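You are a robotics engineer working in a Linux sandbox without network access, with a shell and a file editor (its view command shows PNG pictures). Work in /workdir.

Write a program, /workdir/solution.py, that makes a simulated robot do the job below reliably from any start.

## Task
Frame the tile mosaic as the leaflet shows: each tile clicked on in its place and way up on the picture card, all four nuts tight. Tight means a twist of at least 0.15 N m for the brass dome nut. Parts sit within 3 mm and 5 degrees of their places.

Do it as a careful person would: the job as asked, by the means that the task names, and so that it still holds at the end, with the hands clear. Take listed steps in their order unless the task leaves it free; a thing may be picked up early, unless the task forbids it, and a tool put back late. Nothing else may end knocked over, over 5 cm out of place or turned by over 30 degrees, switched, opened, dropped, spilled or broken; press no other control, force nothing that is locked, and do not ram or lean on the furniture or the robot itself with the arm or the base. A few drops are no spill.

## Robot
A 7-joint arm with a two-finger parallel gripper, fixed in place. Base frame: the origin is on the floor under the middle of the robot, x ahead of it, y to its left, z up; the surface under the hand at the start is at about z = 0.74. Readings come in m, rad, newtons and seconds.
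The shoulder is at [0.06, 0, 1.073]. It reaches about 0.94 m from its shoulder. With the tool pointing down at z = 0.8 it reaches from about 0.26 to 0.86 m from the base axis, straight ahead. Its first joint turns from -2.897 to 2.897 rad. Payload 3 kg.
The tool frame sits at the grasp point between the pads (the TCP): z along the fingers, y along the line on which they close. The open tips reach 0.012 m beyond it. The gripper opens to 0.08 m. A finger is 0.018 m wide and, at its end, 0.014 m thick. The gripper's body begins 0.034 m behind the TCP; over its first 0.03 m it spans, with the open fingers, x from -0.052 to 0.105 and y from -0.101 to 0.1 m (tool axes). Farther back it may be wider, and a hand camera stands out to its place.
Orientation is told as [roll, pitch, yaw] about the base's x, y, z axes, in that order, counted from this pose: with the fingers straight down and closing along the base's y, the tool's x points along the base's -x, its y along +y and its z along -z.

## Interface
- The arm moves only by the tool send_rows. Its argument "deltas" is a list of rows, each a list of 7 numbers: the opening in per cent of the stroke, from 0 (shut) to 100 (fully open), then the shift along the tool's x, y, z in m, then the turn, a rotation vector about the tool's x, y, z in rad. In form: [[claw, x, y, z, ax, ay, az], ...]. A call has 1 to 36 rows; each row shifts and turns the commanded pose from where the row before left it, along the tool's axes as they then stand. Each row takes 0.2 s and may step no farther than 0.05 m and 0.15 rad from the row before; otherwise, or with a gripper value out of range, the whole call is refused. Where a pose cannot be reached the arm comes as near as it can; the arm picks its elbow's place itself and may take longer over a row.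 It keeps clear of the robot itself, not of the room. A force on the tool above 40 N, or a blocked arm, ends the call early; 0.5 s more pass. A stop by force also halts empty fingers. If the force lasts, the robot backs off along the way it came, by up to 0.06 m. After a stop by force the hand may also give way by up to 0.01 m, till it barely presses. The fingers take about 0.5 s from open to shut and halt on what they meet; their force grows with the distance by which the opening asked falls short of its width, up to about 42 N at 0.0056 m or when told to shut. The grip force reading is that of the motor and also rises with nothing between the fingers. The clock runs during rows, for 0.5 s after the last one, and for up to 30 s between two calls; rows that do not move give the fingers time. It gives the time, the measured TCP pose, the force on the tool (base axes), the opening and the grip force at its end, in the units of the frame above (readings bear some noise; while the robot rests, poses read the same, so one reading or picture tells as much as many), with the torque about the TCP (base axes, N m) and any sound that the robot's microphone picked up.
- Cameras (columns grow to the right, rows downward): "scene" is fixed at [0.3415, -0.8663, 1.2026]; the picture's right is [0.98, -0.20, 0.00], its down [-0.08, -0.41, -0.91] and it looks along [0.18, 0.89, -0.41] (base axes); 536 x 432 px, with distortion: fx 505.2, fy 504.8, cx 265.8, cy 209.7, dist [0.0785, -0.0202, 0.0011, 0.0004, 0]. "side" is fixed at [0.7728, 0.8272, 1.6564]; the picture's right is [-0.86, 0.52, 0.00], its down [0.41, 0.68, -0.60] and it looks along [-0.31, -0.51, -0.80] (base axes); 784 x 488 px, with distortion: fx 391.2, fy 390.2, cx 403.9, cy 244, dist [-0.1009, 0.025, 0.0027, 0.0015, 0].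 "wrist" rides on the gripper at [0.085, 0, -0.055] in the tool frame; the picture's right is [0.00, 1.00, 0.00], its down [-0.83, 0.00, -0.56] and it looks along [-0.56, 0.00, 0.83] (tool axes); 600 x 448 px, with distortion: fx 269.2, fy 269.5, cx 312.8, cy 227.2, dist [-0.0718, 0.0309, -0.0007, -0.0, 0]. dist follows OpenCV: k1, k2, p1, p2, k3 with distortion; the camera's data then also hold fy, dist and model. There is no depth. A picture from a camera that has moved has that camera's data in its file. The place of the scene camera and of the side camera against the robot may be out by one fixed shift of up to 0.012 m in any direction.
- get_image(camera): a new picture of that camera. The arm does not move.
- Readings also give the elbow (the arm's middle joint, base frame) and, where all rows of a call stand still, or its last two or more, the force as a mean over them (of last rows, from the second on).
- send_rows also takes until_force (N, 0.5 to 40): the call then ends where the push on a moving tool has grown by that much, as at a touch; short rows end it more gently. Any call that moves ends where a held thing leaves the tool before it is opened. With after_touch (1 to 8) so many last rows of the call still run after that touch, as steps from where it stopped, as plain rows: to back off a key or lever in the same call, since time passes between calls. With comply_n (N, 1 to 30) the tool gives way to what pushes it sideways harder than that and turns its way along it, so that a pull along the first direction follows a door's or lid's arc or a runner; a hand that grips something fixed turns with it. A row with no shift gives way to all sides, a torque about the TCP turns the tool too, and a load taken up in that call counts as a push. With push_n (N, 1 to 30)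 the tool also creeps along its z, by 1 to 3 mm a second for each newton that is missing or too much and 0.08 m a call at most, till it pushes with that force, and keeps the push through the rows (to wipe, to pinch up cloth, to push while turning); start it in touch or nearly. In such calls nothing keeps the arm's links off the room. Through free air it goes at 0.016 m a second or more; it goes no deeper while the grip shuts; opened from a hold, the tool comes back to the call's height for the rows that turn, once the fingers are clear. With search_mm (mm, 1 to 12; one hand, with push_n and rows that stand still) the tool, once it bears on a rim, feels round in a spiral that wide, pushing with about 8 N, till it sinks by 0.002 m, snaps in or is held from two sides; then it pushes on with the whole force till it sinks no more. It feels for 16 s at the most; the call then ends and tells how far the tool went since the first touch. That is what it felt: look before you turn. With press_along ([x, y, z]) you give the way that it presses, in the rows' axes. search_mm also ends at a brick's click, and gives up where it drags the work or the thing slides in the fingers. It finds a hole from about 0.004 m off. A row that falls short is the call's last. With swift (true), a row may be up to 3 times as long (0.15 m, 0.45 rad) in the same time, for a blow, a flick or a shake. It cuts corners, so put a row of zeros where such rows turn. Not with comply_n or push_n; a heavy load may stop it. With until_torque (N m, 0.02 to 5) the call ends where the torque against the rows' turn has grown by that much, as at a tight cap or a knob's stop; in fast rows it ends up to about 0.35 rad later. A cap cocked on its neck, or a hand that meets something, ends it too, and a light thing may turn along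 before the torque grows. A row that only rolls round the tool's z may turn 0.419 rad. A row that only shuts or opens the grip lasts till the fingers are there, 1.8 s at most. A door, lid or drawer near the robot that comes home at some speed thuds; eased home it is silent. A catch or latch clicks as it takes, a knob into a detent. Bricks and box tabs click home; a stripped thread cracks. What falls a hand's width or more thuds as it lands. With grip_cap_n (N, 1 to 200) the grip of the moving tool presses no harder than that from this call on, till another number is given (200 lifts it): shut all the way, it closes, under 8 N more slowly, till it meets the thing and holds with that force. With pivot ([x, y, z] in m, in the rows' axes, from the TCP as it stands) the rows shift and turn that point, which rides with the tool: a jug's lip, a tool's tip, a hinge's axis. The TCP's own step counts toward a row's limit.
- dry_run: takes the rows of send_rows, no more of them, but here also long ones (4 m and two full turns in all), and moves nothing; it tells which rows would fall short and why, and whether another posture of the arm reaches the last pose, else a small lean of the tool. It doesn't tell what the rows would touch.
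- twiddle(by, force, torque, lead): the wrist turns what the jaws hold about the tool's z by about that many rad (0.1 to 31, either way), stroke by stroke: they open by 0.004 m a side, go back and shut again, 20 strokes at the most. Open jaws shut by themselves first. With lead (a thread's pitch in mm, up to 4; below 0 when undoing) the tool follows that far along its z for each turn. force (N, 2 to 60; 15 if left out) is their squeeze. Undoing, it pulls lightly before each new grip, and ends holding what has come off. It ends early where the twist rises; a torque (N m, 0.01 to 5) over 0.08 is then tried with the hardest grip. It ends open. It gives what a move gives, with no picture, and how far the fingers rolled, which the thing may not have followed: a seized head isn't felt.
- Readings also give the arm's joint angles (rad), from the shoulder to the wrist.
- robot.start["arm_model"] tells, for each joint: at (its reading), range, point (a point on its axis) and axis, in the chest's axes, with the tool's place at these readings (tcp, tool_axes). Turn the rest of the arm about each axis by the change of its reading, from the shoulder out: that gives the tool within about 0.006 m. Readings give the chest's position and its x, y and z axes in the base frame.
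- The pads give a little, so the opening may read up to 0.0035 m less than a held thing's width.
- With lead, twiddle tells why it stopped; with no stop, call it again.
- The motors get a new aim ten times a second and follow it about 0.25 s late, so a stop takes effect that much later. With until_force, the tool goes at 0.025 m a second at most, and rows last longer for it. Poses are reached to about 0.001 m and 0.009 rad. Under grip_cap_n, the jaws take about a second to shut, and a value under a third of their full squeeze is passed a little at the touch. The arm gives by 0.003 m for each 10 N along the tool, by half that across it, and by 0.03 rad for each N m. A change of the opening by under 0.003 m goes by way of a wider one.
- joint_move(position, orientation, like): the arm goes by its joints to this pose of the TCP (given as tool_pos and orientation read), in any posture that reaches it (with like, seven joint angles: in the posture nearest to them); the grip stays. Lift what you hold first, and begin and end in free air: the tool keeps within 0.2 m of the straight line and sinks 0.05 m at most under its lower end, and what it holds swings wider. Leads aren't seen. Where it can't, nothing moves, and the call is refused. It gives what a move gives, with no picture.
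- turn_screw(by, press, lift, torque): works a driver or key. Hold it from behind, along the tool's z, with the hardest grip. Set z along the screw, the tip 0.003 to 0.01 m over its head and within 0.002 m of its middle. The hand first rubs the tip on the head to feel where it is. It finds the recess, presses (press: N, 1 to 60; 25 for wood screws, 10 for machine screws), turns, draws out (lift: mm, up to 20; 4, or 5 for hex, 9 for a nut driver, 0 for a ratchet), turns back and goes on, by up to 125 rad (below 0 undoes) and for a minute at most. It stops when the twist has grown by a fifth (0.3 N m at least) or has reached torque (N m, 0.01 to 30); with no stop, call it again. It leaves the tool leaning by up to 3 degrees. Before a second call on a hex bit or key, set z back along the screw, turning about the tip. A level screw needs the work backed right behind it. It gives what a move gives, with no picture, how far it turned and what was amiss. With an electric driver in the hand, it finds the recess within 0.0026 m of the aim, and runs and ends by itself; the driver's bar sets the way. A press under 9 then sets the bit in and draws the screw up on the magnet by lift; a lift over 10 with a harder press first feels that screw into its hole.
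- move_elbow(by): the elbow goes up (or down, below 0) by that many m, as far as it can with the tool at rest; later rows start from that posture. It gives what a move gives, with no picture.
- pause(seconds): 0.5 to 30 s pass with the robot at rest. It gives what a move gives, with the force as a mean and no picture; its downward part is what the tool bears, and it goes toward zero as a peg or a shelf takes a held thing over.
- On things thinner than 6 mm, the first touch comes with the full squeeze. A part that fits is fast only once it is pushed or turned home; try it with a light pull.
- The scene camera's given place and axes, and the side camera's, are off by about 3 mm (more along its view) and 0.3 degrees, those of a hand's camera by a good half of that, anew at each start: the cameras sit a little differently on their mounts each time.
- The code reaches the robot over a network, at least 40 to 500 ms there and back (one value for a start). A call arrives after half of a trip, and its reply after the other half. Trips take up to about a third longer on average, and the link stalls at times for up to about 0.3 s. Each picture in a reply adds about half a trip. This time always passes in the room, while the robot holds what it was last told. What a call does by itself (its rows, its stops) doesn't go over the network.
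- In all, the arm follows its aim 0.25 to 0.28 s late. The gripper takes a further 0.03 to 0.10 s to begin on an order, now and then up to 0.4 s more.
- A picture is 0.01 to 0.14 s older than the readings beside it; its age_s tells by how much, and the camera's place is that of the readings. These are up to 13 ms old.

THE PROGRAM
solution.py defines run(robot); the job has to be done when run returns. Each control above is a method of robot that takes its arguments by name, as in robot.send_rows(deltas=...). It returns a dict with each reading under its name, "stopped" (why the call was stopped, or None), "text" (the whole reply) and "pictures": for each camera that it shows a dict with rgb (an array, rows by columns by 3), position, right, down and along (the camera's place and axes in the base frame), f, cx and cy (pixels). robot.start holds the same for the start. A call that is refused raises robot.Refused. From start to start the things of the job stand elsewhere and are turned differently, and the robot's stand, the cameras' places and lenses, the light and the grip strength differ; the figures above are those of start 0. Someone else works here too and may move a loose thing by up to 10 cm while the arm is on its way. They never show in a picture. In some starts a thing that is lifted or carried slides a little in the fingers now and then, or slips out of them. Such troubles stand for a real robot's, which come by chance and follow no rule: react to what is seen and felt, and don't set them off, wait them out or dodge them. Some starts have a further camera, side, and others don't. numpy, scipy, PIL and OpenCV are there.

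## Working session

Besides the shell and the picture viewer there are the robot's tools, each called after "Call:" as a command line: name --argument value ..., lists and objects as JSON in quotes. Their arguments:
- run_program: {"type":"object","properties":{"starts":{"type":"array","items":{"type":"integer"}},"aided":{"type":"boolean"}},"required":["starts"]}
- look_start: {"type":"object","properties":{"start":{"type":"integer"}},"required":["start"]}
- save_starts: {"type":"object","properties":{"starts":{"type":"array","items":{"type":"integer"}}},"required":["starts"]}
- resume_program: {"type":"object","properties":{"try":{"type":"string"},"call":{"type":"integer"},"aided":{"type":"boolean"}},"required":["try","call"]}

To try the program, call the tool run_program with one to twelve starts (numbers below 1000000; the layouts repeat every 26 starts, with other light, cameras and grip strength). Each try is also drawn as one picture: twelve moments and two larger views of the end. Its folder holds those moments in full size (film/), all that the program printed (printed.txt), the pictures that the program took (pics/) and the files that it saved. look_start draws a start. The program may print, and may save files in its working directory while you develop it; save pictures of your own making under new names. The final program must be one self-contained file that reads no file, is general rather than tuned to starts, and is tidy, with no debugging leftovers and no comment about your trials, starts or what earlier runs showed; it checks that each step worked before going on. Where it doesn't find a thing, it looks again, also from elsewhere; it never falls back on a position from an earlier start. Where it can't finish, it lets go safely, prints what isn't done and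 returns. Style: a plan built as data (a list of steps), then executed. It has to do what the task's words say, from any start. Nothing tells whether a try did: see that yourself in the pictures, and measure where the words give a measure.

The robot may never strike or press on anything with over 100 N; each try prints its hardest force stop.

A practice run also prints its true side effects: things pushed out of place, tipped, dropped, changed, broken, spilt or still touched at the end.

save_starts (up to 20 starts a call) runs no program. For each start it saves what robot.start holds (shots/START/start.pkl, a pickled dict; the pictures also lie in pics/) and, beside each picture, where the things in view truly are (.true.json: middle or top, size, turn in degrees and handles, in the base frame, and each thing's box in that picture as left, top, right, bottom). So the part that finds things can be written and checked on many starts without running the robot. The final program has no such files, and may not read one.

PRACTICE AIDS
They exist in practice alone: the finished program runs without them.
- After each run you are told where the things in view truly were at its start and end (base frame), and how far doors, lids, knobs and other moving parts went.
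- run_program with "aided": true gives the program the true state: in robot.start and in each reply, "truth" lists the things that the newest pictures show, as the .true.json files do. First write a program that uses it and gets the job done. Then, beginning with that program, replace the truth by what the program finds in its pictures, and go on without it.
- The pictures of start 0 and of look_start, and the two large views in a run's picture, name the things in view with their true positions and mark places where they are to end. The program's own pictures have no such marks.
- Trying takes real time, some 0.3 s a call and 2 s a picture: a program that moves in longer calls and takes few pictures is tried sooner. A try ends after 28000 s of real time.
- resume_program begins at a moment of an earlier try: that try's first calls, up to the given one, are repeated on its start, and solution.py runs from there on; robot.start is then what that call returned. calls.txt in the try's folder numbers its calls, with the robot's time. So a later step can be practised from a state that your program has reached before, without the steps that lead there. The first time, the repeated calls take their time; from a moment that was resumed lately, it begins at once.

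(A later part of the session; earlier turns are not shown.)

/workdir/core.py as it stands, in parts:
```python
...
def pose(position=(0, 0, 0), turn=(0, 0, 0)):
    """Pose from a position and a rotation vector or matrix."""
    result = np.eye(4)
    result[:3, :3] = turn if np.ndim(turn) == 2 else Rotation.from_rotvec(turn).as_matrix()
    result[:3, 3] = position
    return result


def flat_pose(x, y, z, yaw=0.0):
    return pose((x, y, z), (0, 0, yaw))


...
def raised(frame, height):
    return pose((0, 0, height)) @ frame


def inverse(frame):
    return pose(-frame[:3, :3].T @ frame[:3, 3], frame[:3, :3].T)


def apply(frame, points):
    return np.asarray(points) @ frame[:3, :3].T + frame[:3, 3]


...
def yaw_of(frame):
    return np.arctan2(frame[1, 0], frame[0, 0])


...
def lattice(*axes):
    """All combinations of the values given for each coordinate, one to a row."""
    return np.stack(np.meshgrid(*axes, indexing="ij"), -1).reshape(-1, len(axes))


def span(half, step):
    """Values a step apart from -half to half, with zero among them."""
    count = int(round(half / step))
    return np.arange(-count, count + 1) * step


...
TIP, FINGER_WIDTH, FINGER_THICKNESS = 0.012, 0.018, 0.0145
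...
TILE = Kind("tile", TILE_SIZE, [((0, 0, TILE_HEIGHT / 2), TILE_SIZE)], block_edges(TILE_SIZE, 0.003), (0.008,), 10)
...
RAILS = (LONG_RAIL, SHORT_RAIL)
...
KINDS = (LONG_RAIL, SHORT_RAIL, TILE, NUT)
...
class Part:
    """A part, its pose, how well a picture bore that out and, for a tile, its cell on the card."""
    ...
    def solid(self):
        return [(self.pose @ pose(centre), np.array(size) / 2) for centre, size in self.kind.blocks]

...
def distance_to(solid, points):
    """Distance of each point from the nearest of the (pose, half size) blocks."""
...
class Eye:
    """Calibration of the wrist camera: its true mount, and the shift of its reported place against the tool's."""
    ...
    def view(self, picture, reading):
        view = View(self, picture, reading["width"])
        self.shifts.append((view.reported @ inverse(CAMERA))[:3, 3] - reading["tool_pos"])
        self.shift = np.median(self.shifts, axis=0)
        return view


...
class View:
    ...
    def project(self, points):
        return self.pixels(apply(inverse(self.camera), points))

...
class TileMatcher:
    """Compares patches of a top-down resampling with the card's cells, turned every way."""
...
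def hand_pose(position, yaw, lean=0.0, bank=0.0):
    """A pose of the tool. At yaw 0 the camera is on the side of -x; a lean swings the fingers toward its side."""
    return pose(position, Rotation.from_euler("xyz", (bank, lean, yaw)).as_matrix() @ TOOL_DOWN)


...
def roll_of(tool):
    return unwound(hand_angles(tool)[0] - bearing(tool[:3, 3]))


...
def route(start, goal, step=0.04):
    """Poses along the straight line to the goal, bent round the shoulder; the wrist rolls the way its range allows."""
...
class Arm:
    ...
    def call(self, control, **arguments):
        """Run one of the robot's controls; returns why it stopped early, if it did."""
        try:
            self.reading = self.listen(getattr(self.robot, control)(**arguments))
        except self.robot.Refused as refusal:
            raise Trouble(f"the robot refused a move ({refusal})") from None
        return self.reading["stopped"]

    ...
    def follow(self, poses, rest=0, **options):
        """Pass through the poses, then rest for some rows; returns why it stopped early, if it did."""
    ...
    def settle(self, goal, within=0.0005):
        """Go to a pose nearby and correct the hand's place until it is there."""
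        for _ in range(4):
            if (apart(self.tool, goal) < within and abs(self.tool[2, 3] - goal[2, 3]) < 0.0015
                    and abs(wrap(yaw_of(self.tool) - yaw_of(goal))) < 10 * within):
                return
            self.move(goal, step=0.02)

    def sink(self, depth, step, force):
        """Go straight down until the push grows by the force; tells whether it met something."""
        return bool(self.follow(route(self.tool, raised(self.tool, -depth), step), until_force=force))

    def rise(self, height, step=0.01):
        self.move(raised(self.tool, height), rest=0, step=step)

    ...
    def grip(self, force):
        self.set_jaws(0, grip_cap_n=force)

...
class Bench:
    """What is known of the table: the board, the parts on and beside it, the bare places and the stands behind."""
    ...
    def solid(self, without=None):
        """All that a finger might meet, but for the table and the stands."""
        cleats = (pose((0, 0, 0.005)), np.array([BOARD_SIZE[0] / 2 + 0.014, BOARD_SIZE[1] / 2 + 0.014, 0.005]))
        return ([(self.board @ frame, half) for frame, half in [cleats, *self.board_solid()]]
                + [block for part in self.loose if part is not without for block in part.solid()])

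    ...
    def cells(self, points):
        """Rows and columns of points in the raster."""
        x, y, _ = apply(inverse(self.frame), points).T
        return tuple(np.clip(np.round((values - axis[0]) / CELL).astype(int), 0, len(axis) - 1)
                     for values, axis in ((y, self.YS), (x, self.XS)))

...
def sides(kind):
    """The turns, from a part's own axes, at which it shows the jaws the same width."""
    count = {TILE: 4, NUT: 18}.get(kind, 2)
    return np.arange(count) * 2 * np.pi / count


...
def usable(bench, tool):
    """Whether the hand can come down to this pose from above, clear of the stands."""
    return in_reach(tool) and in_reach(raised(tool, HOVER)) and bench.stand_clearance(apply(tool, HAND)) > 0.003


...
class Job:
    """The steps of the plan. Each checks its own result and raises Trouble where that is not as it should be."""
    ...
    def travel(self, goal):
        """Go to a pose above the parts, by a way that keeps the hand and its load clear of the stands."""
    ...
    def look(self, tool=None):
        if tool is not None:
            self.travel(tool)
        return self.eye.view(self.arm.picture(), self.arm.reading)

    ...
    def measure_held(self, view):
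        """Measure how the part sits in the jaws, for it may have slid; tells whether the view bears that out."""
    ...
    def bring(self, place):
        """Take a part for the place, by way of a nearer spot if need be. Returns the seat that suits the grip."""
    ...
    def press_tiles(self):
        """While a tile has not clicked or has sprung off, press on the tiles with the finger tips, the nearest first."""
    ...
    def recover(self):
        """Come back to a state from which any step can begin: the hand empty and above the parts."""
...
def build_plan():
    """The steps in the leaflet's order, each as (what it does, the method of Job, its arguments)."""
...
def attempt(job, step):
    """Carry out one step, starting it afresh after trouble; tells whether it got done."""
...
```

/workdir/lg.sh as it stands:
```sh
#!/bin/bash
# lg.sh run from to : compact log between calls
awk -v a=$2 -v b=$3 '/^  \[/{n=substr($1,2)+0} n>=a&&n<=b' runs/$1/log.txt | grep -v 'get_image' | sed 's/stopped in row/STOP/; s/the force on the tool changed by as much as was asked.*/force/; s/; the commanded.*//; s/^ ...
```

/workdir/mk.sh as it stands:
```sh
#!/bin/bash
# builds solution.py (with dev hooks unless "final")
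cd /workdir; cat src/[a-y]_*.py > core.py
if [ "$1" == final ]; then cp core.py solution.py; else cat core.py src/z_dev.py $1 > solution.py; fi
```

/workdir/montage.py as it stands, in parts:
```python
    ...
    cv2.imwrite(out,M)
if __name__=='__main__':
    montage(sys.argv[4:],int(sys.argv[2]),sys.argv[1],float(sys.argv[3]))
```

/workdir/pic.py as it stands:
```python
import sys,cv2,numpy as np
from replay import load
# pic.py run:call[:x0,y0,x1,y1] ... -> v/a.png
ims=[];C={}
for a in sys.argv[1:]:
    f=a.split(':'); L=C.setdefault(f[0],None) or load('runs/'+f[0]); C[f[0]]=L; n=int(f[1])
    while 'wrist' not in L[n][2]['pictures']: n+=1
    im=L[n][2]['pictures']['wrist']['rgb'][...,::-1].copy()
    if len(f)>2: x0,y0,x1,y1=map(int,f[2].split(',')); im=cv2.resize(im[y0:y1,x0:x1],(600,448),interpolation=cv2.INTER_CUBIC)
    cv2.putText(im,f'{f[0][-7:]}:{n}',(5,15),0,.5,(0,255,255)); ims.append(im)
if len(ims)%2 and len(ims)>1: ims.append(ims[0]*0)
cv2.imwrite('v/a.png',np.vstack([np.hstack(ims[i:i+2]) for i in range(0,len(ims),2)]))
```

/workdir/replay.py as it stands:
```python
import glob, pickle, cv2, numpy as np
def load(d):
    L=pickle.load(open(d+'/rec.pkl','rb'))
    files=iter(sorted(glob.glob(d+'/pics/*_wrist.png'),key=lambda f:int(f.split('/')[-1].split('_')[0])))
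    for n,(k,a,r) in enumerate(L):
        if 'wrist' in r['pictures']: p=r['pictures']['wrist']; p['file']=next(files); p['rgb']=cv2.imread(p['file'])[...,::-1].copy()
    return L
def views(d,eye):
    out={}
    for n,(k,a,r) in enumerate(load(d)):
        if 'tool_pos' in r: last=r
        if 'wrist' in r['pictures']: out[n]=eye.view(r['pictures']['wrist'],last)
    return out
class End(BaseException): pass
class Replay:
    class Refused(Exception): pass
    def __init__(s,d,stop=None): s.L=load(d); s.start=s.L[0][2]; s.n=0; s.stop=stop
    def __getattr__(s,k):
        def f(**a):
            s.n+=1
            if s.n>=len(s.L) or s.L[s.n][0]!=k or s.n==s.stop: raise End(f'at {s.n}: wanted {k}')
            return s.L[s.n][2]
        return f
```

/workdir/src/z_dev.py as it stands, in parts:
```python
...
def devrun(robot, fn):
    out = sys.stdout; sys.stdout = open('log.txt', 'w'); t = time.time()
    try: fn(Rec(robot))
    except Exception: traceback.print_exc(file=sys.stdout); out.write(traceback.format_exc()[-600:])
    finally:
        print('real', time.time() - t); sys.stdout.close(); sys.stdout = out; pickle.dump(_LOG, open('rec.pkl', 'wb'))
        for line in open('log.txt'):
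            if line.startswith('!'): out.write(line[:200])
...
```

```bash
cd /workdir && python3 - <<'E'
import pickle,glob, numpy as np
for d in sorted(glob.glob('runs/01[2346]_start*')):
    L=pickle.load(open(d+'/rec.pkl','rb')); out=[];base=[]
    for i in range(2,len(L)):
        k,a,r=L[i]; p=L[i-1][2]
        if k=='send_rows' and len(a['deltas'])==1 and not any(a['deltas'][0][1:]) and 'width' in p and a['deltas'][0][0]>0:
            ch=a['deltas'][0][0]*.8-p['width']*1e3; dt=r['t']-p['t']
            if 1<ch<4.5: out.append(f"{p['width']*1e3:.1f}+{ch:.1f}:{dt:.1f}{'P' if 'pop' in str(r.get('heard')) else ''}")
            elif ch<12 and ch>5: base.append(dt)
    if out: print(d[5:],'base %.1f'%np.median(base),' '.join(out))
E
```

```text
014_start55 base 1.0 49.5+2.0:1.3P 49.4+2.1:1.4P 21.4+2.1:1.4P 21.7+1.8:1.3P 20.9+2.6:1.3P 21.1+2.4:1.0P
014_start57 base 1.1 49.6+1.9:1.3P 49.4+2.1:1.3P 21.6+1.9:1.5P 21.4+2.1:1.4P 20.9+2.6:1.5P 21.0+2.5:1.1P
014_start59 base 1.1 49.6+1.9:1.4P 49.8+1.7:1.3P 22.0+1.5:1.5P 21.9+1.6:1.3P 21.6+1.9:1.3P 21.4+2.1:1.4P
014_start72 base 1.3 49.2+2.3:1.0P 49.5+2.0:1.0P 21.7+1.8:1.6P 21.7+1.8:1.0 21.4+2.1:1.7 21.3+2.2:1.7P
014_start75 base 1.2 49.7+1.8:1.5P 49.3+2.2:1.4P 49.6+1.9:1.5P 21.8+1.7:1.5P 21.7+1.8:1.4P 21.3+2.2:1.5P 21.2+2.3:1.5P
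016_start10 base 1.2 49.6+3.3:2.0P 49.6+3.3:1.5P
016_start56 base 1.4 49.5+3.3:1.5 48.9+3.3:1.1P 49.5+3.3:1.5P
016_start59 base 1.1 49.4+3.3:1.3P 49.2+3.3:1.0P 49.4+3.3:1.4P 21.9+3.3:1.3 21.8+3.3:1.4P 21.6+3.3:1.4P 21.5+3.3:1.3P
016_start6 base 1.2 49.5+3.3:1.4 49.3+3.3:1.5
016_start61 base 1.2 49.4+3.3:1.4P 49.3+3.3:1.5P
016_start8 base 1.3 49.5+3.3:1.3 49.6+3.3:1.3P
```

```bash
cd /workdir && cat > ex22.py <<'E'
def fn(robot):
    job,plan=Job(robot),build_plan(); arm=job.arm
    for st in plan[:6]:
        if not attempt(job,st): return
    b=job.bench; job.recover()
    seat=b.board@plan[5][2][0].seat
    tool=min((hand_pose(apply(seat,(0,0,.004+TIP)),yaw_of(seat)+a) for a in (np.pi/2,-np.pi/2)),key=lambda t:abs(roll_of(t)-.8))
    row=lambda w,z=0:[float(w/.0008),0,0,z,0,0,0]
    def A(d): return lambda w:arm.call('send_rows',deltas=[row(w+d)])
    def B(d): return lambda w:arm.call('send_rows',deltas=[row(w+d,-.0002),row(w+d,.0002)])
    def C(d): return lambda w:arm.call('send_rows',deltas=[row(x,.0002*(-1)**i) for i,x in enumerate(np.linspace(w-.005,w+d,10))])
    def D(d):
        def f(w): arm.grip(1); arm.call('send_rows',deltas=[row(w+d)])
        return f
    def E(d):
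        def f(w): arm.call('send_rows',deltas=[row(w-.003)]); arm.call('send_rows',deltas=[row(w+d)])
        return f
    def F(d):
        def f(w): arm.grip(200); arm.call('send_rows',deltas=[row(w+d)])
        return f
    def G(d): return lambda w:arm.call('send_rows',deltas=[row(w+d)],grip_cap_n=200)
    def H(d): return lambda w:arm.call('send_rows',deltas=[row(w+d)],grip_cap_n=2)
    down=False
    for name,f in [('A3.8',A(.0038)),('A4.5',A(.0045)),('A.8',A(.0008)),('B1.8',B(.0018)),('C1.8',C(.0018)),('D1.8',D(.0018)),('E1.8',E(.0018)),('F1.8',F(.0018)),('G1.8',G(.0018)),('H1.8',H(.0018))]:
        out=[]
        for rep in range(3):
            if not down:
                arm.claw=100*.0522/.08; job.travel(raised(tool,.04)); arm.settle(raised(tool,.012)); arm.sink(.012,.002,6); down=True
            arm.grip(24); w=arm.width; t=arm.reading['t']; c=arm.clicks
            f(w); out.append(f"{w*1e3:.1f}>{arm.width*1e3:.1f} {arm.reading['t']-t:.1f}s{' POP' if arm.clicks<c else ''}{' STOP' if arm.reading['stopped'] else ''}")
            arm.claw=100*.0535/.08
            if arm.clicks<2:
                arm.claw=100*arm.width/.08; arm.rise(.05); job.press_tiles(); down=False
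        print('!',name,' | '.join(out))
def run(robot): devrun(robot,fn)
E
./mk.sh ex22.py
```

```text
(no output)
```

Call:
run_program --starts '[56]'

```text
start 56: the program ran to its end; ended at 267 s after 130 calls; force stops 0; side effects: none; picture: runs/017_start56/film.png
truly, at the start (base frame, m): long frame rail middle [0.369, 0.109, 0.75], turned -89.0 degrees; short frame rail middle [0.541, 0.349, 0.75], turned -171.0 degrees; long frame rail middle [0.429, 0.038, 0.75], turned -88.0 degrees; short frame rail middle [0.687, -0.268, 0.75], turned -88.0 degrees; brass dome nut middle [0.333, 0.376, 0.747], turned -21.0 degrees; brass dome nut middle [0.422, 0.269, 0.747], turned 153.0 degrees; brass dome nut middle [0.344, -0.414, 0.747], turned 120.0 degrees; brass dome nut middle [0.349, -0.212, 0.747], turned 60.0 degrees; red poured tile middle [0.404, -0.314, 0.746], turned -11.0 degrees; orange poured tile middle [0.365, 0.497, 0.746], turned -34.0 degrees; yellow poured tile middle [0.586, -0.294, 0.746], turned -27.0 degrees; green poured tile middle [0.393, 0.402, 0.746], turned -81.0 degrees; teal poured tile middle [0.647, 0.423, 0.746], turned -103.0 degrees; purple poured tile middle [0.624, -0.193, 0.746], turned -112.0 degrees; pink poured tile middle [0.53, 0.606, 0.746], turned 83.0 degrees; white poured tile middle [0.488, -0.29, 0.746], turned 23.0 degrees
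truly, at the end (base frame, m): long frame rail middle [0.369, 0.109, 0.75], turned -89.0 degrees; short frame rail middle [0.541, 0.349, 0.75], turned -171.0 degrees; long frame rail middle [0.429, 0.038, 0.75], turned -88.0 degrees; short frame rail middle [0.687, -0.268, 0.75], turned -88.0 degrees; brass dome nut middle [0.333, 0.376, 0.747], turned -21.0 degrees; brass dome nut middle [0.422, 0.269, 0.747], turned 153.0 degrees; brass dome nut middle [0.344, -0.414, 0.747], turned 120.0 degrees; brass dome nut middle [0.349, -0.212, 0.747], turned 60.0 degrees; red poured tile middle [0.609, 0.182, 0.764], turned -90.0 degrees; orange poured tile middle [0.609, 0.116, 0.764], turned -90.0 degrees; yellow poured tile middle [0.586, -0.294, 0.746], turned -27.0 degrees; green poured tile middle [0.393, 0.402, 0.746], turned -81.0 degrees; teal poured tile middle [0.647, 0.423, 0.746], turned -103.0 degrees; purple poured tile middle [0.624, -0.193, 0.746], turned -112.0 degrees; pink poured tile middle [0.53, 0.606, 0.746], turned 83.0 degrees; white poured tile middle [0.488, -0.29, 0.746], turned 23.0 degrees
s{' POP' if arm.clicks<c else ''}{' STOP' if arm.reading['stopped'] else ''}")
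    ~^^^
  File "solution.py", line 1609, in <lambda>
    def C(d): return lambda w:arm.call('send_rows',deltas=[row(x,.0002*(-1)**i) for i,x in enumerate(np.linspace(w-.005,w+d,10))])
                              ~~~~~~~~^^^^^^^^^^^^^^^^^^^^^^^^^^^^^^^^^^^^^^^^^^^^^^^^^^^^^^^^^^^^^^^^^^^^^^^^^^^^^^^^^^^^^^^^^^^^
  File "solution.py", line 737, in call
    raise Trouble(f"the robot refused a move ({refusal})") from None
<run_path>.Trouble: the robot refused a move (-6.124999999999999 is not a number from 0 to 100)
! click on tile 1 of the top row: a finger met something beside the tile
! click on tile 2 of the top row: the arm fell short (stopped in row 2: the held thing left the tool; the commanded pose is now the measured one)
! A3.8 49.4>53.5 1.5s POP | 49.6>53.3 1.5s POP | 0.0>4.0 1.2s
! A4.5 0.0>3.9 1.2s | 0.1>3.8 1.2s | 0.1>4.0 1.2s
! A.8 0.0>0.0 1.0s | 0.0>0.0 0.9s | 0.0>0.0 1.0s
! B1.8 0.0>2.2 1.2s | 0.0>1.9 1.2s | 0.2>1.9 1.3s
```

```bash
cd /workdir && s(){ ./lg.sh 017_start$1 $2 $3 260 | grep -v "^STEP\|^board\|^grasp\|^press" | sed 's/STOP \([0-9]*\): it sank.*{/SANK {/; s/ M \[[^]]*\]//; s/STOP 1: the force.*{/40N {/' | cut -c1-175; }; grep -n "A3.8" runs/017_start56/log.txt | cut -c1-20; n=$(grep -B40 "^! A3.8" runs/017_start56/log.txt | grep -m1 -o '^  \[[0-9]*' | tr -d ' ['); s 56 $((n+5)) $((n+40))
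```

```text
136:! A3.8 49.4>53.5
[80] n=4 claw=0.0 sum=[-0.3 -0.1  6.4] | t 192.9 [0.6074 0.1157 0.8172] [0.005 -0.007 -0.002] F [-0.04 0.15 -0.13] w 0.0  
[81] n=5 claw=0.0 sum=[-0.2  0.1 30.3] | t 194.7 [0.6077 0.1158 0.7861] [-0.002 0.002 0.0] F [-0.08 0.01 -0.25] w 0.0  
[82] until_force=9 n=13 claw=0.0 sum=[-0.  0. 12.] | t 197.4 [0.6077 0.116 0.7824] [-0.002 0.002 0.0] F [-1.2 -0.1 1.6] w 0.0 STOP 10: force
[83] n=2 claw=0.0 sum=[  0.1  -0.1 -35. ] | t 198.6 [0.6077 0.1163 0.8168] [-0.002 0.002 -0.002] F [-0.4 -0.3 -0.6] w 0.0  
[84] n=5 claw=0.0 sum=[-0.1 65.6 -0.2] | t 200.4 [0.6085 0.1807 0.8172] [-0.002 0.002 -0.002] F [0.1 0.17 -0.11] w 0.0  
[85] n=5 claw=0.0 sum=[ 0.6  1.2 30.3] | t 202.3 [0.6071 0.1825 0.7869] [0.002 -0.002 0.0] F [0.28 0.25 -0.49] w 0.0  
[86] until_force=9 n=13 claw=0.0 sum=[ 0. -0. 12.] | t 205.0 [0.6069 0.1822 0.7825] [0.002 -0.002 0.0] F [0.4 0.2 0.9] w 0.0 STOP 9: force
[87] n=2 claw=0.0 sum=[ -0.1   0.1 -35. ] | t 206.2 [0.6071 0.1825 0.817] [0.002 -0.004 0.0] F [-0.8 0.8 0.5] w 0.0  
[88] n=5 claw=52.2 sum=[ -0.6 -66.6   3. ] | t 208.0 [0.6091 0.1158 0.8142] [-0.002 0.004 0.002] F [0.01 -0.14 0.1] w 0.0526  
[89] n=4 claw=52.2 sum=[ 1.3  0.1 28.3] | t 209.6 [0.6074 0.1166 0.7861] [0.004 -0.002 -0.005] F [-0.12 -0.53 -0.19] w 0.0526  
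[90] n=3 claw=52.2 sum=[-0.3 -0.7  0.2] | t 211.0 [0.6079 0.1158 0.7857] [0.0 0.003 0.0] F [-0.02 -0.1 0.21] w 0.0526  
[91] until_force=6 n=7 claw=52.2 sum=[-0. -0. 12.] | t 213.2 [0.6077 0.1152 0.7738] [0.0 0.003 0.0] F [0.4 0.4 0.5] w 0.0526  
[92] grip_cap_n=24 n=1 claw=0.0 sum=[0. 0. 0.] | t 214.9 [0.6077 0.1153 0.7739] [0.0 0.003 -0.002] F [0.0 0.18 -0.31] w 0.0496  
[93] n=1 claw=53.4 sum=[0. 0. 0.] | t 216.4 [0.6077 0.1153 0.7738] [0.0 0.003 -0.002] F [-0.25 -0.59 -0.17] w 0.0533  {'heard': 'pop'}
[94] n=6 claw=53.3 sum=[  0.1  -0.  -50. ] | t 218.4 [0.607 0.1149 0.8243] [0.0 0.003 0.0] F [-0.9 -0.7 0.7] w 0.0533  
[95] n=4 claw=0.0 sum=[-0.8  1.   7.4] | t 220.0 [0.6083 0.1159 0.817] [0.0 0.003 0.0] F [0.2 -0.07 -0.12] w 0.0001  
[96] n=5 claw=0.0 sum=[ 0.5 -0.  30.1] | t 221.8 [0.6075 0.1158 0.7871] [-0.002 -0.007 0.0] F [0.05 0.24 -0.38] w 0.0001  
[97] until_force=9 n=13 claw=0.0 sum=[ 0.1  0.  12. ] | t 224.4 [0.6075 0.1162 0.7825] [-0.002 -0.005 0.0] F [-2.5 -0.3 2.9] w 0.0001 STOP 9: force
[98] n=2 claw=0.0 sum=[ -0.2  -0.1 -35. ] | t 225.8 [0.6067 0.1166 0.8168] [0.0 -0.007 0.0] F [0.8 -0.4 -0.1] w 0.0001  
[99] n=5 claw=0.0 sum=[-1.2 65.3 -0.1] | t 227.6 [0.6078 0.1823 0.8188] [0.0 0.005 -0.002] F [-0.04 0.59 0.52] w 0.0001  
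[100] n=5 claw=0.0 sum=[-0.2 -0.4 31.9] | t 229.4 [0.6082 0.1812 0.7856] [0.0 -0.005 -0.002] F [0.22 0.16 0.01] w 0.0001  
[101] until_force=9 n=13 claw=0.0 sum=[ 0.1 -0.  12. ] | t 231.9 [0.6085 0.1816 0.7825] [0.0 -0.005 -0.002] F [-1.2 0.3 1.9] w 0.0001 STOP 9: force
[102] n=2 claw=0.0 sum=[ -0.2  -0.  -35. ] | t 233.1 [0.6088 0.1813 0.8164] [-0.002 -0.005 -0.002] F [0.5 1.0 -0.1] w 0.0001  
[103] n=5 claw=52.2 sum=[  1.  -65.4   2.6] | t 234.9 [0.6074 0.1159 0.8147] [0.002 0.005 -0.007] F [-0.07 -0.6 0.1] w 0.0526  
[104] n=4 claw=52.2 sum=[-0.4 -0.1 28.8] | t 236.5 [0.6087 0.1154 0.7862] [-0.006 -0.002 0.002] F [0.17 0.2 -0.21] w 0.0526  
[105] n=3 claw=52.2 sum=[1.  0.5 0.3] | t 237.9 [0.6078 0.1163 0.7861] [0.007 -0.002 -0.007] F [-0.31 0.13 -0.11] w 0.0526  
[106] n=3 claw=52.2 sum=[ 0.1 -0.4  0.2] | t 239.3 [0.6077 0.1164 0.7854] [0.002 0.005 0.002] F [0.38 -0.13 0.16] w 0.0526  
[107] n=3 claw=52.2 sum=[-0.  -0.5 -0.5] | t 240.7 [0.6077 0.1161 0.7858] [-0.005 -0.002 0.002] F [0.11 0.22 0.02] w 0.0526  
[108] until_force=6 n=7 claw=52.2 sum=[ 0.   0.1 12. ] | t 242.2 [0.6076 0.1165 0.7826] [-0.004 0.0 0.004] F [-1.3 1.2 -0.6] w 0.0526 STOP 4: force
[109] grip_cap_n=24 n=1 claw=0.0 sum=[0. 0. 0.] | t 243.6 [0.6073 0.1162 0.7825] [-0.005 -0.002 0.004] F [0.01 -0.22 -0.1] w 0.0  
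[110] n=1 claw=3.8 sum=[0. 0. 0.] | t 244.8 [0.6073 0.1162 0.7826] [-0.005 -0.002 0.004] F [0.17 -0.29 0.2] w 0.004  
! A3.8 49.4>53.5 1.5s POP | 49.6>53.3 1.5s POP | 0.0>4.0 1.2s
[111] grip_cap_n=24 n=1 claw=0.0 sum=[0. 0. 0.] | t 246.0 [0.6073 0.1162 0.7826] [-0.005 -0.002 0.002] F [-0.11 0.02 -0.04] w 0.0  
[112] n=1 claw=4.5 sum=[0. 0. 0.] | t 247.2 [0.6073 0.1162 0.7826] [-0.005 -0.002 0.002] F [-0.15 0.04 0.18] w 0.0039  
[113] grip_cap_n=24 n=1 claw=0.0 sum=[0. 0. 0.] | t 248.4 [0.6073 0.1162 0.7826] [-0.005 -0.002 0.004] F [0.11 0.04 0.13] w 0.0001  
[114] n=1 claw=4.6 sum=[0. 0. 0.] | t 249.6 [0.6073 0.1162 0.7826] [-0.005 -0.002 0.002] F [0.0 0.02 -0.29] w 0.0038  
[115] grip_cap_n=24 n=1 claw=0.0 sum=[0. 0. 0.] | t 250.6 [0.6073 0.1162 0.7826] [-0.005 -0.002 0.002] F [-0.37 -0.14 0.12] w 0.0001  
```

```bash
cd /workdir && cat > ex22.py <<'E'
def fn(robot):
    job,plan=Job(robot),build_plan(); arm=job.arm
    for st in plan[:4]:
        if not attempt(job,st): return
    b=job.bench; job.recover()
    job.bring(plan[4][2][0]); job.measure_held(job.look())
    best=None
    for w in b.loose:
        if w.kind is not TILE or w.cell in (8,9): continue
        for turn,sg in itertools.product(sides(TILE),(1,-1)):
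            f=w.pose@flat_pose(0,0,0,turn)
            tool=hand_pose(apply(f,(0,-.025-.0395-.006,.0175)),yaw_of(f)+(0 if sg>0 else np.pi))
            pts=apply(f,lattice(span(.03,.01),np.arange(-.115,.11,.01),[.006]))
            c=distance_to(b.solid(without=w),pts).min()
            if usable(b,tool) and usable(b,pose(f[:3,1]*.08)@tool) and b.table[b.cells(pts)].mean()>.95 and (best is None or c>best[0]): best=c,w,f,tool
    c,w,f,tool=best; way=f[:3,1]; print('! room',c,w.cell)
    name=['red','orange','yellow','green','teal','purple','pink','white'][w.cell]
    job.travel(raised(tool,.06)); arm.settle(tool)
    def wit():
        for t in robot.get_image(camera='wrist')['truth']:
            if t['name'].startswith(name): return np.array(t['centre'])@way*1e3
        return np.nan
    row=lambda w,z=0:[float(w/.0008),0,0,z,0,0,0]
    def A(d): return lambda w:arm.call('send_rows',deltas=[row(w+d)])
    def B(d): return lambda w:arm.call('send_rows',deltas=[row(w+d,-.0002),row(w+d,.0002)])
    def C(d): return lambda w:arm.call('send_rows',deltas=[row(x,.0002*(-1)**i) for i,x in enumerate(np.linspace(w-.005,w+d,10))])
    def D(d):
        def f(w): arm.grip(1); arm.call('send_rows',deltas=[row(w+d)])
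        return f
    def E(d):
        def f(w): arm.call('send_rows',deltas=[row(w-.003)]); arm.call('send_rows',deltas=[row(w+d)])
        return f
    def F(d):
        def f(w): arm.grip(200); arm.call('send_rows',deltas=[row(w+d)])
        return f
    def G(d): return lambda w:arm.call('send_rows',deltas=[row(w+d)],grip_cap_n=200)
    def H(d): return lambda w:arm.call('send_rows',deltas=[row(w+d)],grip_cap_n=2)
    off=arm.tool[:3,3]@way*1e3-wit()+6
    for nm,fun in [('A1.8',A(.0018)),('A3.3',A(.0033)),('A4',A(.004)),('A5',A(.005)),('A.5',A(.0005)),('B1.8',B(.0018)),('C1.8',C(.0018)),('D1.8',D(.0018)),('E1.8',E(.0018)),('F1.8',F(.0018)),('G1.8',G(.0018)),('H1.8',H(.0018))]:
        out=[]
        for rep in range(2):
            arm.grip(24); x0=wit()
            arm.follow(route(arm.tool,pose(way*((x0+off+1.2)/1e3-arm.tool[:3,3]@way))@arm.tool,.002),rest=1)
            x0=wit(); w=arm.width; t=arm.reading['t']; h=arm.tool[:3,3]@way*1e3
            fun(w); dt=arm.reading['t']-t; out.append(f"{w*1e3:.1f}>{arm.width*1e3:.1f} {dt:.1f}s gap {x0+off-h:.1f} moved {wit()-x0:.1f}")
        print('!',nm,' | '.join(out))
def run(robot): devrun(robot,fn)
E
./mk.sh ex22.py
```

```text
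(no output)
```

Call:
run_program --starts '[8]' --aided true

```text
start 8: the program ran to its end; ended at 202 s after 183 calls; force stops 0; side effects: none; picture: runs/018_start8/film.png
truly, at the start (base frame, m): long frame rail middle [0.414, 0.109, 0.75], turned -90.0 degrees; short frame rail middle [0.641, 0.384, 0.75], turned -13.0 degrees; long frame rail middle [0.469, 0.108, 0.75], turned -91.0 degrees; short frame rail middle [0.702, -0.205, 0.75], turned -169.0 degrees; brass dome nut middle [0.396, 0.53, 0.747], turned -69.0 degrees; brass dome nut middle [0.504, 0.623, 0.747], turned 95.0 degrees; brass dome nut middle [0.372, 0.154, 0.747], turned 85.0 degrees; brass dome nut middle [0.541, -0.227, 0.747], turned -85.0 degrees; red poured tile middle [0.618, -0.289, 0.746], turned 85.0 degrees; orange poured tile middle [0.681, 0.507, 0.746], turned -85.0 degrees; yellow poured tile middle [0.621, -0.419, 0.746], turned -154.0 degrees; green poured tile middle [0.531, 0.46, 0.746], turned -87.0 degrees; teal poured tile middle [0.606, 0.547, 0.746], turned 0.0 degrees; purple poured tile middle [0.428, -0.258, 0.746], turned -111.0 degrees; pink poured tile middle [0.511, 0.559, 0.746], turned -115.0 degrees; white poured tile middle [0.517, -0.365, 0.746], turned -164.0 degrees
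truly, at the end (base frame, m): long frame rail middle [0.414, 0.109, 0.75], turned -90.0 degrees; short frame rail middle [0.641, 0.384, 0.75], turned -13.0 degrees; long frame rail middle [0.469, 0.108, 0.75], turned -91.0 degrees; short frame rail middle [0.702, -0.205, 0.75], turned -169.0 degrees; brass dome nut middle [0.396, 0.53, 0.747], turned -69.0 degrees; brass dome nut middle [0.504, 0.623, 0.747], turned 95.0 degrees; brass dome nut middle [0.372, 0.154, 0.747], turned 85.0 degrees; brass dome nut middle [0.541, -0.227, 0.747], turned -85.0 degrees; red poured tile middle [0.784, -0.338, 0.746], turned 26.0 degrees; orange poured tile middle [0.681, 0.507, 0.746], turned -85.0 degrees; yellow poured tile middle [0.851, -0.307, 0.746], turned -170.0 degrees; green poured tile middle [0.531, 0.46, 0.746], turned -87.0 degrees; teal poured tile middle [0.606, 0.547, 0.746], turned 0.0 degrees; purple poured tile middle [0.428, -0.258, 0.746], turned -111.0 degrees; pink poured tile middle [0.511, 0.559, 0.746], turned -115.0 degrees; white poured tile middle [0.517, -0.365, 0.746], turned -164.0 degrees
! room 0.034147570674624046 2
! A1.8 49.5>51.4 1.5s gap 0.1 moved 10.7 | 49.4>51.5 1.4s gap -0.4 moved 13.0
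! A3.3 49.6>58.4 1.5s gap 0.1 moved 8.0 | 49.6>52.5 1.5s gap -0.4 moved 8.9
! A4 49.7>53.4 1.2s gap -0.2 moved 12.1 | 49.6>53.4 1.2s gap -0.2 moved 8.0
! A5 49.7>54.4 1.2s gap 0.5 moved 10.7 | 49.4>54.0 1.7s gap 0.3 moved 8.5
! A.5 49.6>51.9 1.5s gap -0.6 moved 13.0 | 49.4>51.0 1.4s gap 0.0 moved 8.9
! B1.8 49.8>51.3 1.7s gap -0.4 moved 8.0 | 49.6>51.7 1.7s gap -0.7 moved 9.4
! C1.8 49.6>52.0 3.4s gap -0.2 moved 10.3 | 49.7>51.6 3.2s gap -0.1 moved 8.5
! D1.8 49.5>52.9 2.4s gap -0.5 moved 8.9 | 49.6>51.8 3.2s gap -0.6 moved 11.6
! E1.8 49.3>51.5 2.8s gap 0.3 moved 7.6 | 49.8>51.8 2.3s gap -0.4 moved 9.8
! F1.8 49.4>51.3 2.8s gap -0.8 moved 8.9 | 49.3>50.5 2.8s gap 0.1 moved 11.2
! G1.8 49.7>52.0 1.5s gap -0.1 moved 7.6 | 49.5>50.9 1.5s gap 0.1 moved 8.1
! H1.8 49.6>52.3 1.6s gap 0.1 moved 9.4 | 49.3>51.7 1.6s gap 2.2 moved 7.2
```

```bash
cd /workdir
cat > drops.py <<'E'
from core import *
from replay import load
import glob,gzip,pickle
def state(path):
    s=pickle.load(gzip.open(path)); eye=Eye(); vars(eye).update(s['eye'])
    kinds={k.name:k for k in KINDS}; places={st[2][0].name:st[2][0] for st in build_plan() if st[2]}
    b=Bench(s['bench']['frame']); vars(b).update(s['bench']); b.matcher=TileMatcher(s['matcher'])
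    b.loose=[Part(kinds[k],p,1,c) for k,p,c in s['loose']]
    b.fitted={places[n]:Part(kinds[k],p,1,c) for n,(k,p,c) in s['fitted'].items()}
    return eye,b,places
NAMES=['red','orange','yellow','green','teal','purple','pink','white','blue','black']
def drops(pattern='runs/016_start*'):
    for d in sorted(glob.glob(pattern)):
        L=None
        for l in open(d+'/log.txt'):
            if l.startswith('DROP'):
                L=L or load(d); f=l.split(); n0,n1=int(f[1]),int(f[2]); eye,b,places=state(f'{d}/state_{n0}.pkz'); place=places[' '.join(f[3:-3])]
                views=[eye.view(L[n][2]['pictures']['wrist'],L[n-1][2]) for n in range(n0,n1+1) if 'wrist' in L[n][2]['pictures']]
                at=apply(b.frame,(float(f[-2]),float(f[-1]),0))
                key=NAMES[place.cell] if place.kind is TILE else place.kind.name.split()[0]
                T=[t for t in L[n1][2]['truth'] if key in t['name']]
                t=min(T,key=lambda t:np.linalg.norm(t['centre']-at),default=None)
                yield f'{d[-7:]}:{n0}',b,place,views,at,t
if __name__=='__main__':
    ims=[]
    for name,b,place,views,at,t in drops():
        print(len(ims),name,place.kind.name,place.cell,len(views),None if t is None else (np.round(apply(inverse(b.frame),t['centre'])*1e3).tolist(),t['tilt'],'moved',round(np.hypot(*(t['centre']-at)[:2])*1e3)))
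        c=np.array(t['centre']) if t else at+(0,0,.02); v=views[1]; x,y=v.project(c); h=130 if place.kind in RAILS else 60
        im=cv2.resize(cv2.getRectSubPix(np.uint8(v.rgb),(2*h,2*h),(float(x),float(y))),(170,170),interpolation=cv2.INTER_CUBIC)
        cv2.putText(im,str(len(ims)),(3,14),0,.5,(255,255,0)); ims.append(im)
    while len(ims)%7: ims.append(ims[0]*0)
    cv2.imwrite('v/a.png',np.vstack([np.hstack(ims[i:i+7]) for i in range(0,len(ims),7)])[...,::-1])
E
./mk.sh; python3 drops.py
```

```text
0 start10:248 long rail None 4 ([23.0, -153.0, 11.0], 180, 'moved', 73)
1 start10:267 short rail None 4 ([-238.0, 26.0, 11.0], 0, 'moved', 60)
2 start10:284 nut None 4 ([-221.0, -113.0, 8.0], 0, 'moved', 44)
3 start10:301 nut None 4 ([209.0, 61.0, 8.0], 0, 'moved', 33)
4 _start2:77 tile 3 4 ([-40.0, 20.0, 36.0], 0, 'moved', 74)
5 _start2:102 tile 5 4 ([87.0, -78.0, 20.0], 7, 'moved', 35)
6 _start2:120 tile 7 4 ([191.0, -32.0, 22.0], 7, 'moved', 10)
7 _start2:138 tile 9 4 None
8 _start2:156 tile 6 4 ([-103.0, -25.0, 27.0], 8, 'moved', 41)
9 _start2:174 tile 8 4 None
10 start53:119 tile 5 4 ([-63.0, -63.0, 26.0], 17, 'moved', 75)
11 start53:137 tile 7 4 ([80.0, -39.0, 27.0], 20, 'moved', 33)
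12 start53:162 tile 6 4 ([-239.0, -109.0, 26.0], 90, 'moved', 114)
13 start53:180 tile 8 4 None
14 start56:254 long rail None 4 ([-14.0, -124.0, 15.0], 20, 'moved', 42)
15 start56:274 short rail None 4 ([-240.0, -13.0, 11.0], 90, 'moved', 58)
16 start56:316 nut None 4 ([247.0, -35.0, 11.0], 90, 'moved', 69)
17 start59:357 nut None 4 ([-209.0, -78.0, 8.0], 0, 'moved', 24)
18 start59:373 nut None 4 ([293.0, 59.0, 8.0], 180, 'moved', 115)
19 start59:391 nut None 4 ([37.0, -63.0, 40.0], 6, 'moved', 68)
20 start59:422 nut None 4 ([-63.0, -56.0, 39.0], 0, 'moved', 67)
21 _start8:129 tile 7 4 ([40.0, -19.0, 28.0], 12, 'moved', 42)
22 _start8:145 tile 9 4 None
23 _start8:161 tile 6 4 ([-230.0, -66.0, 6.0], 0, 'moved', 57)
24 _start8:179 tile 8 4 None
```

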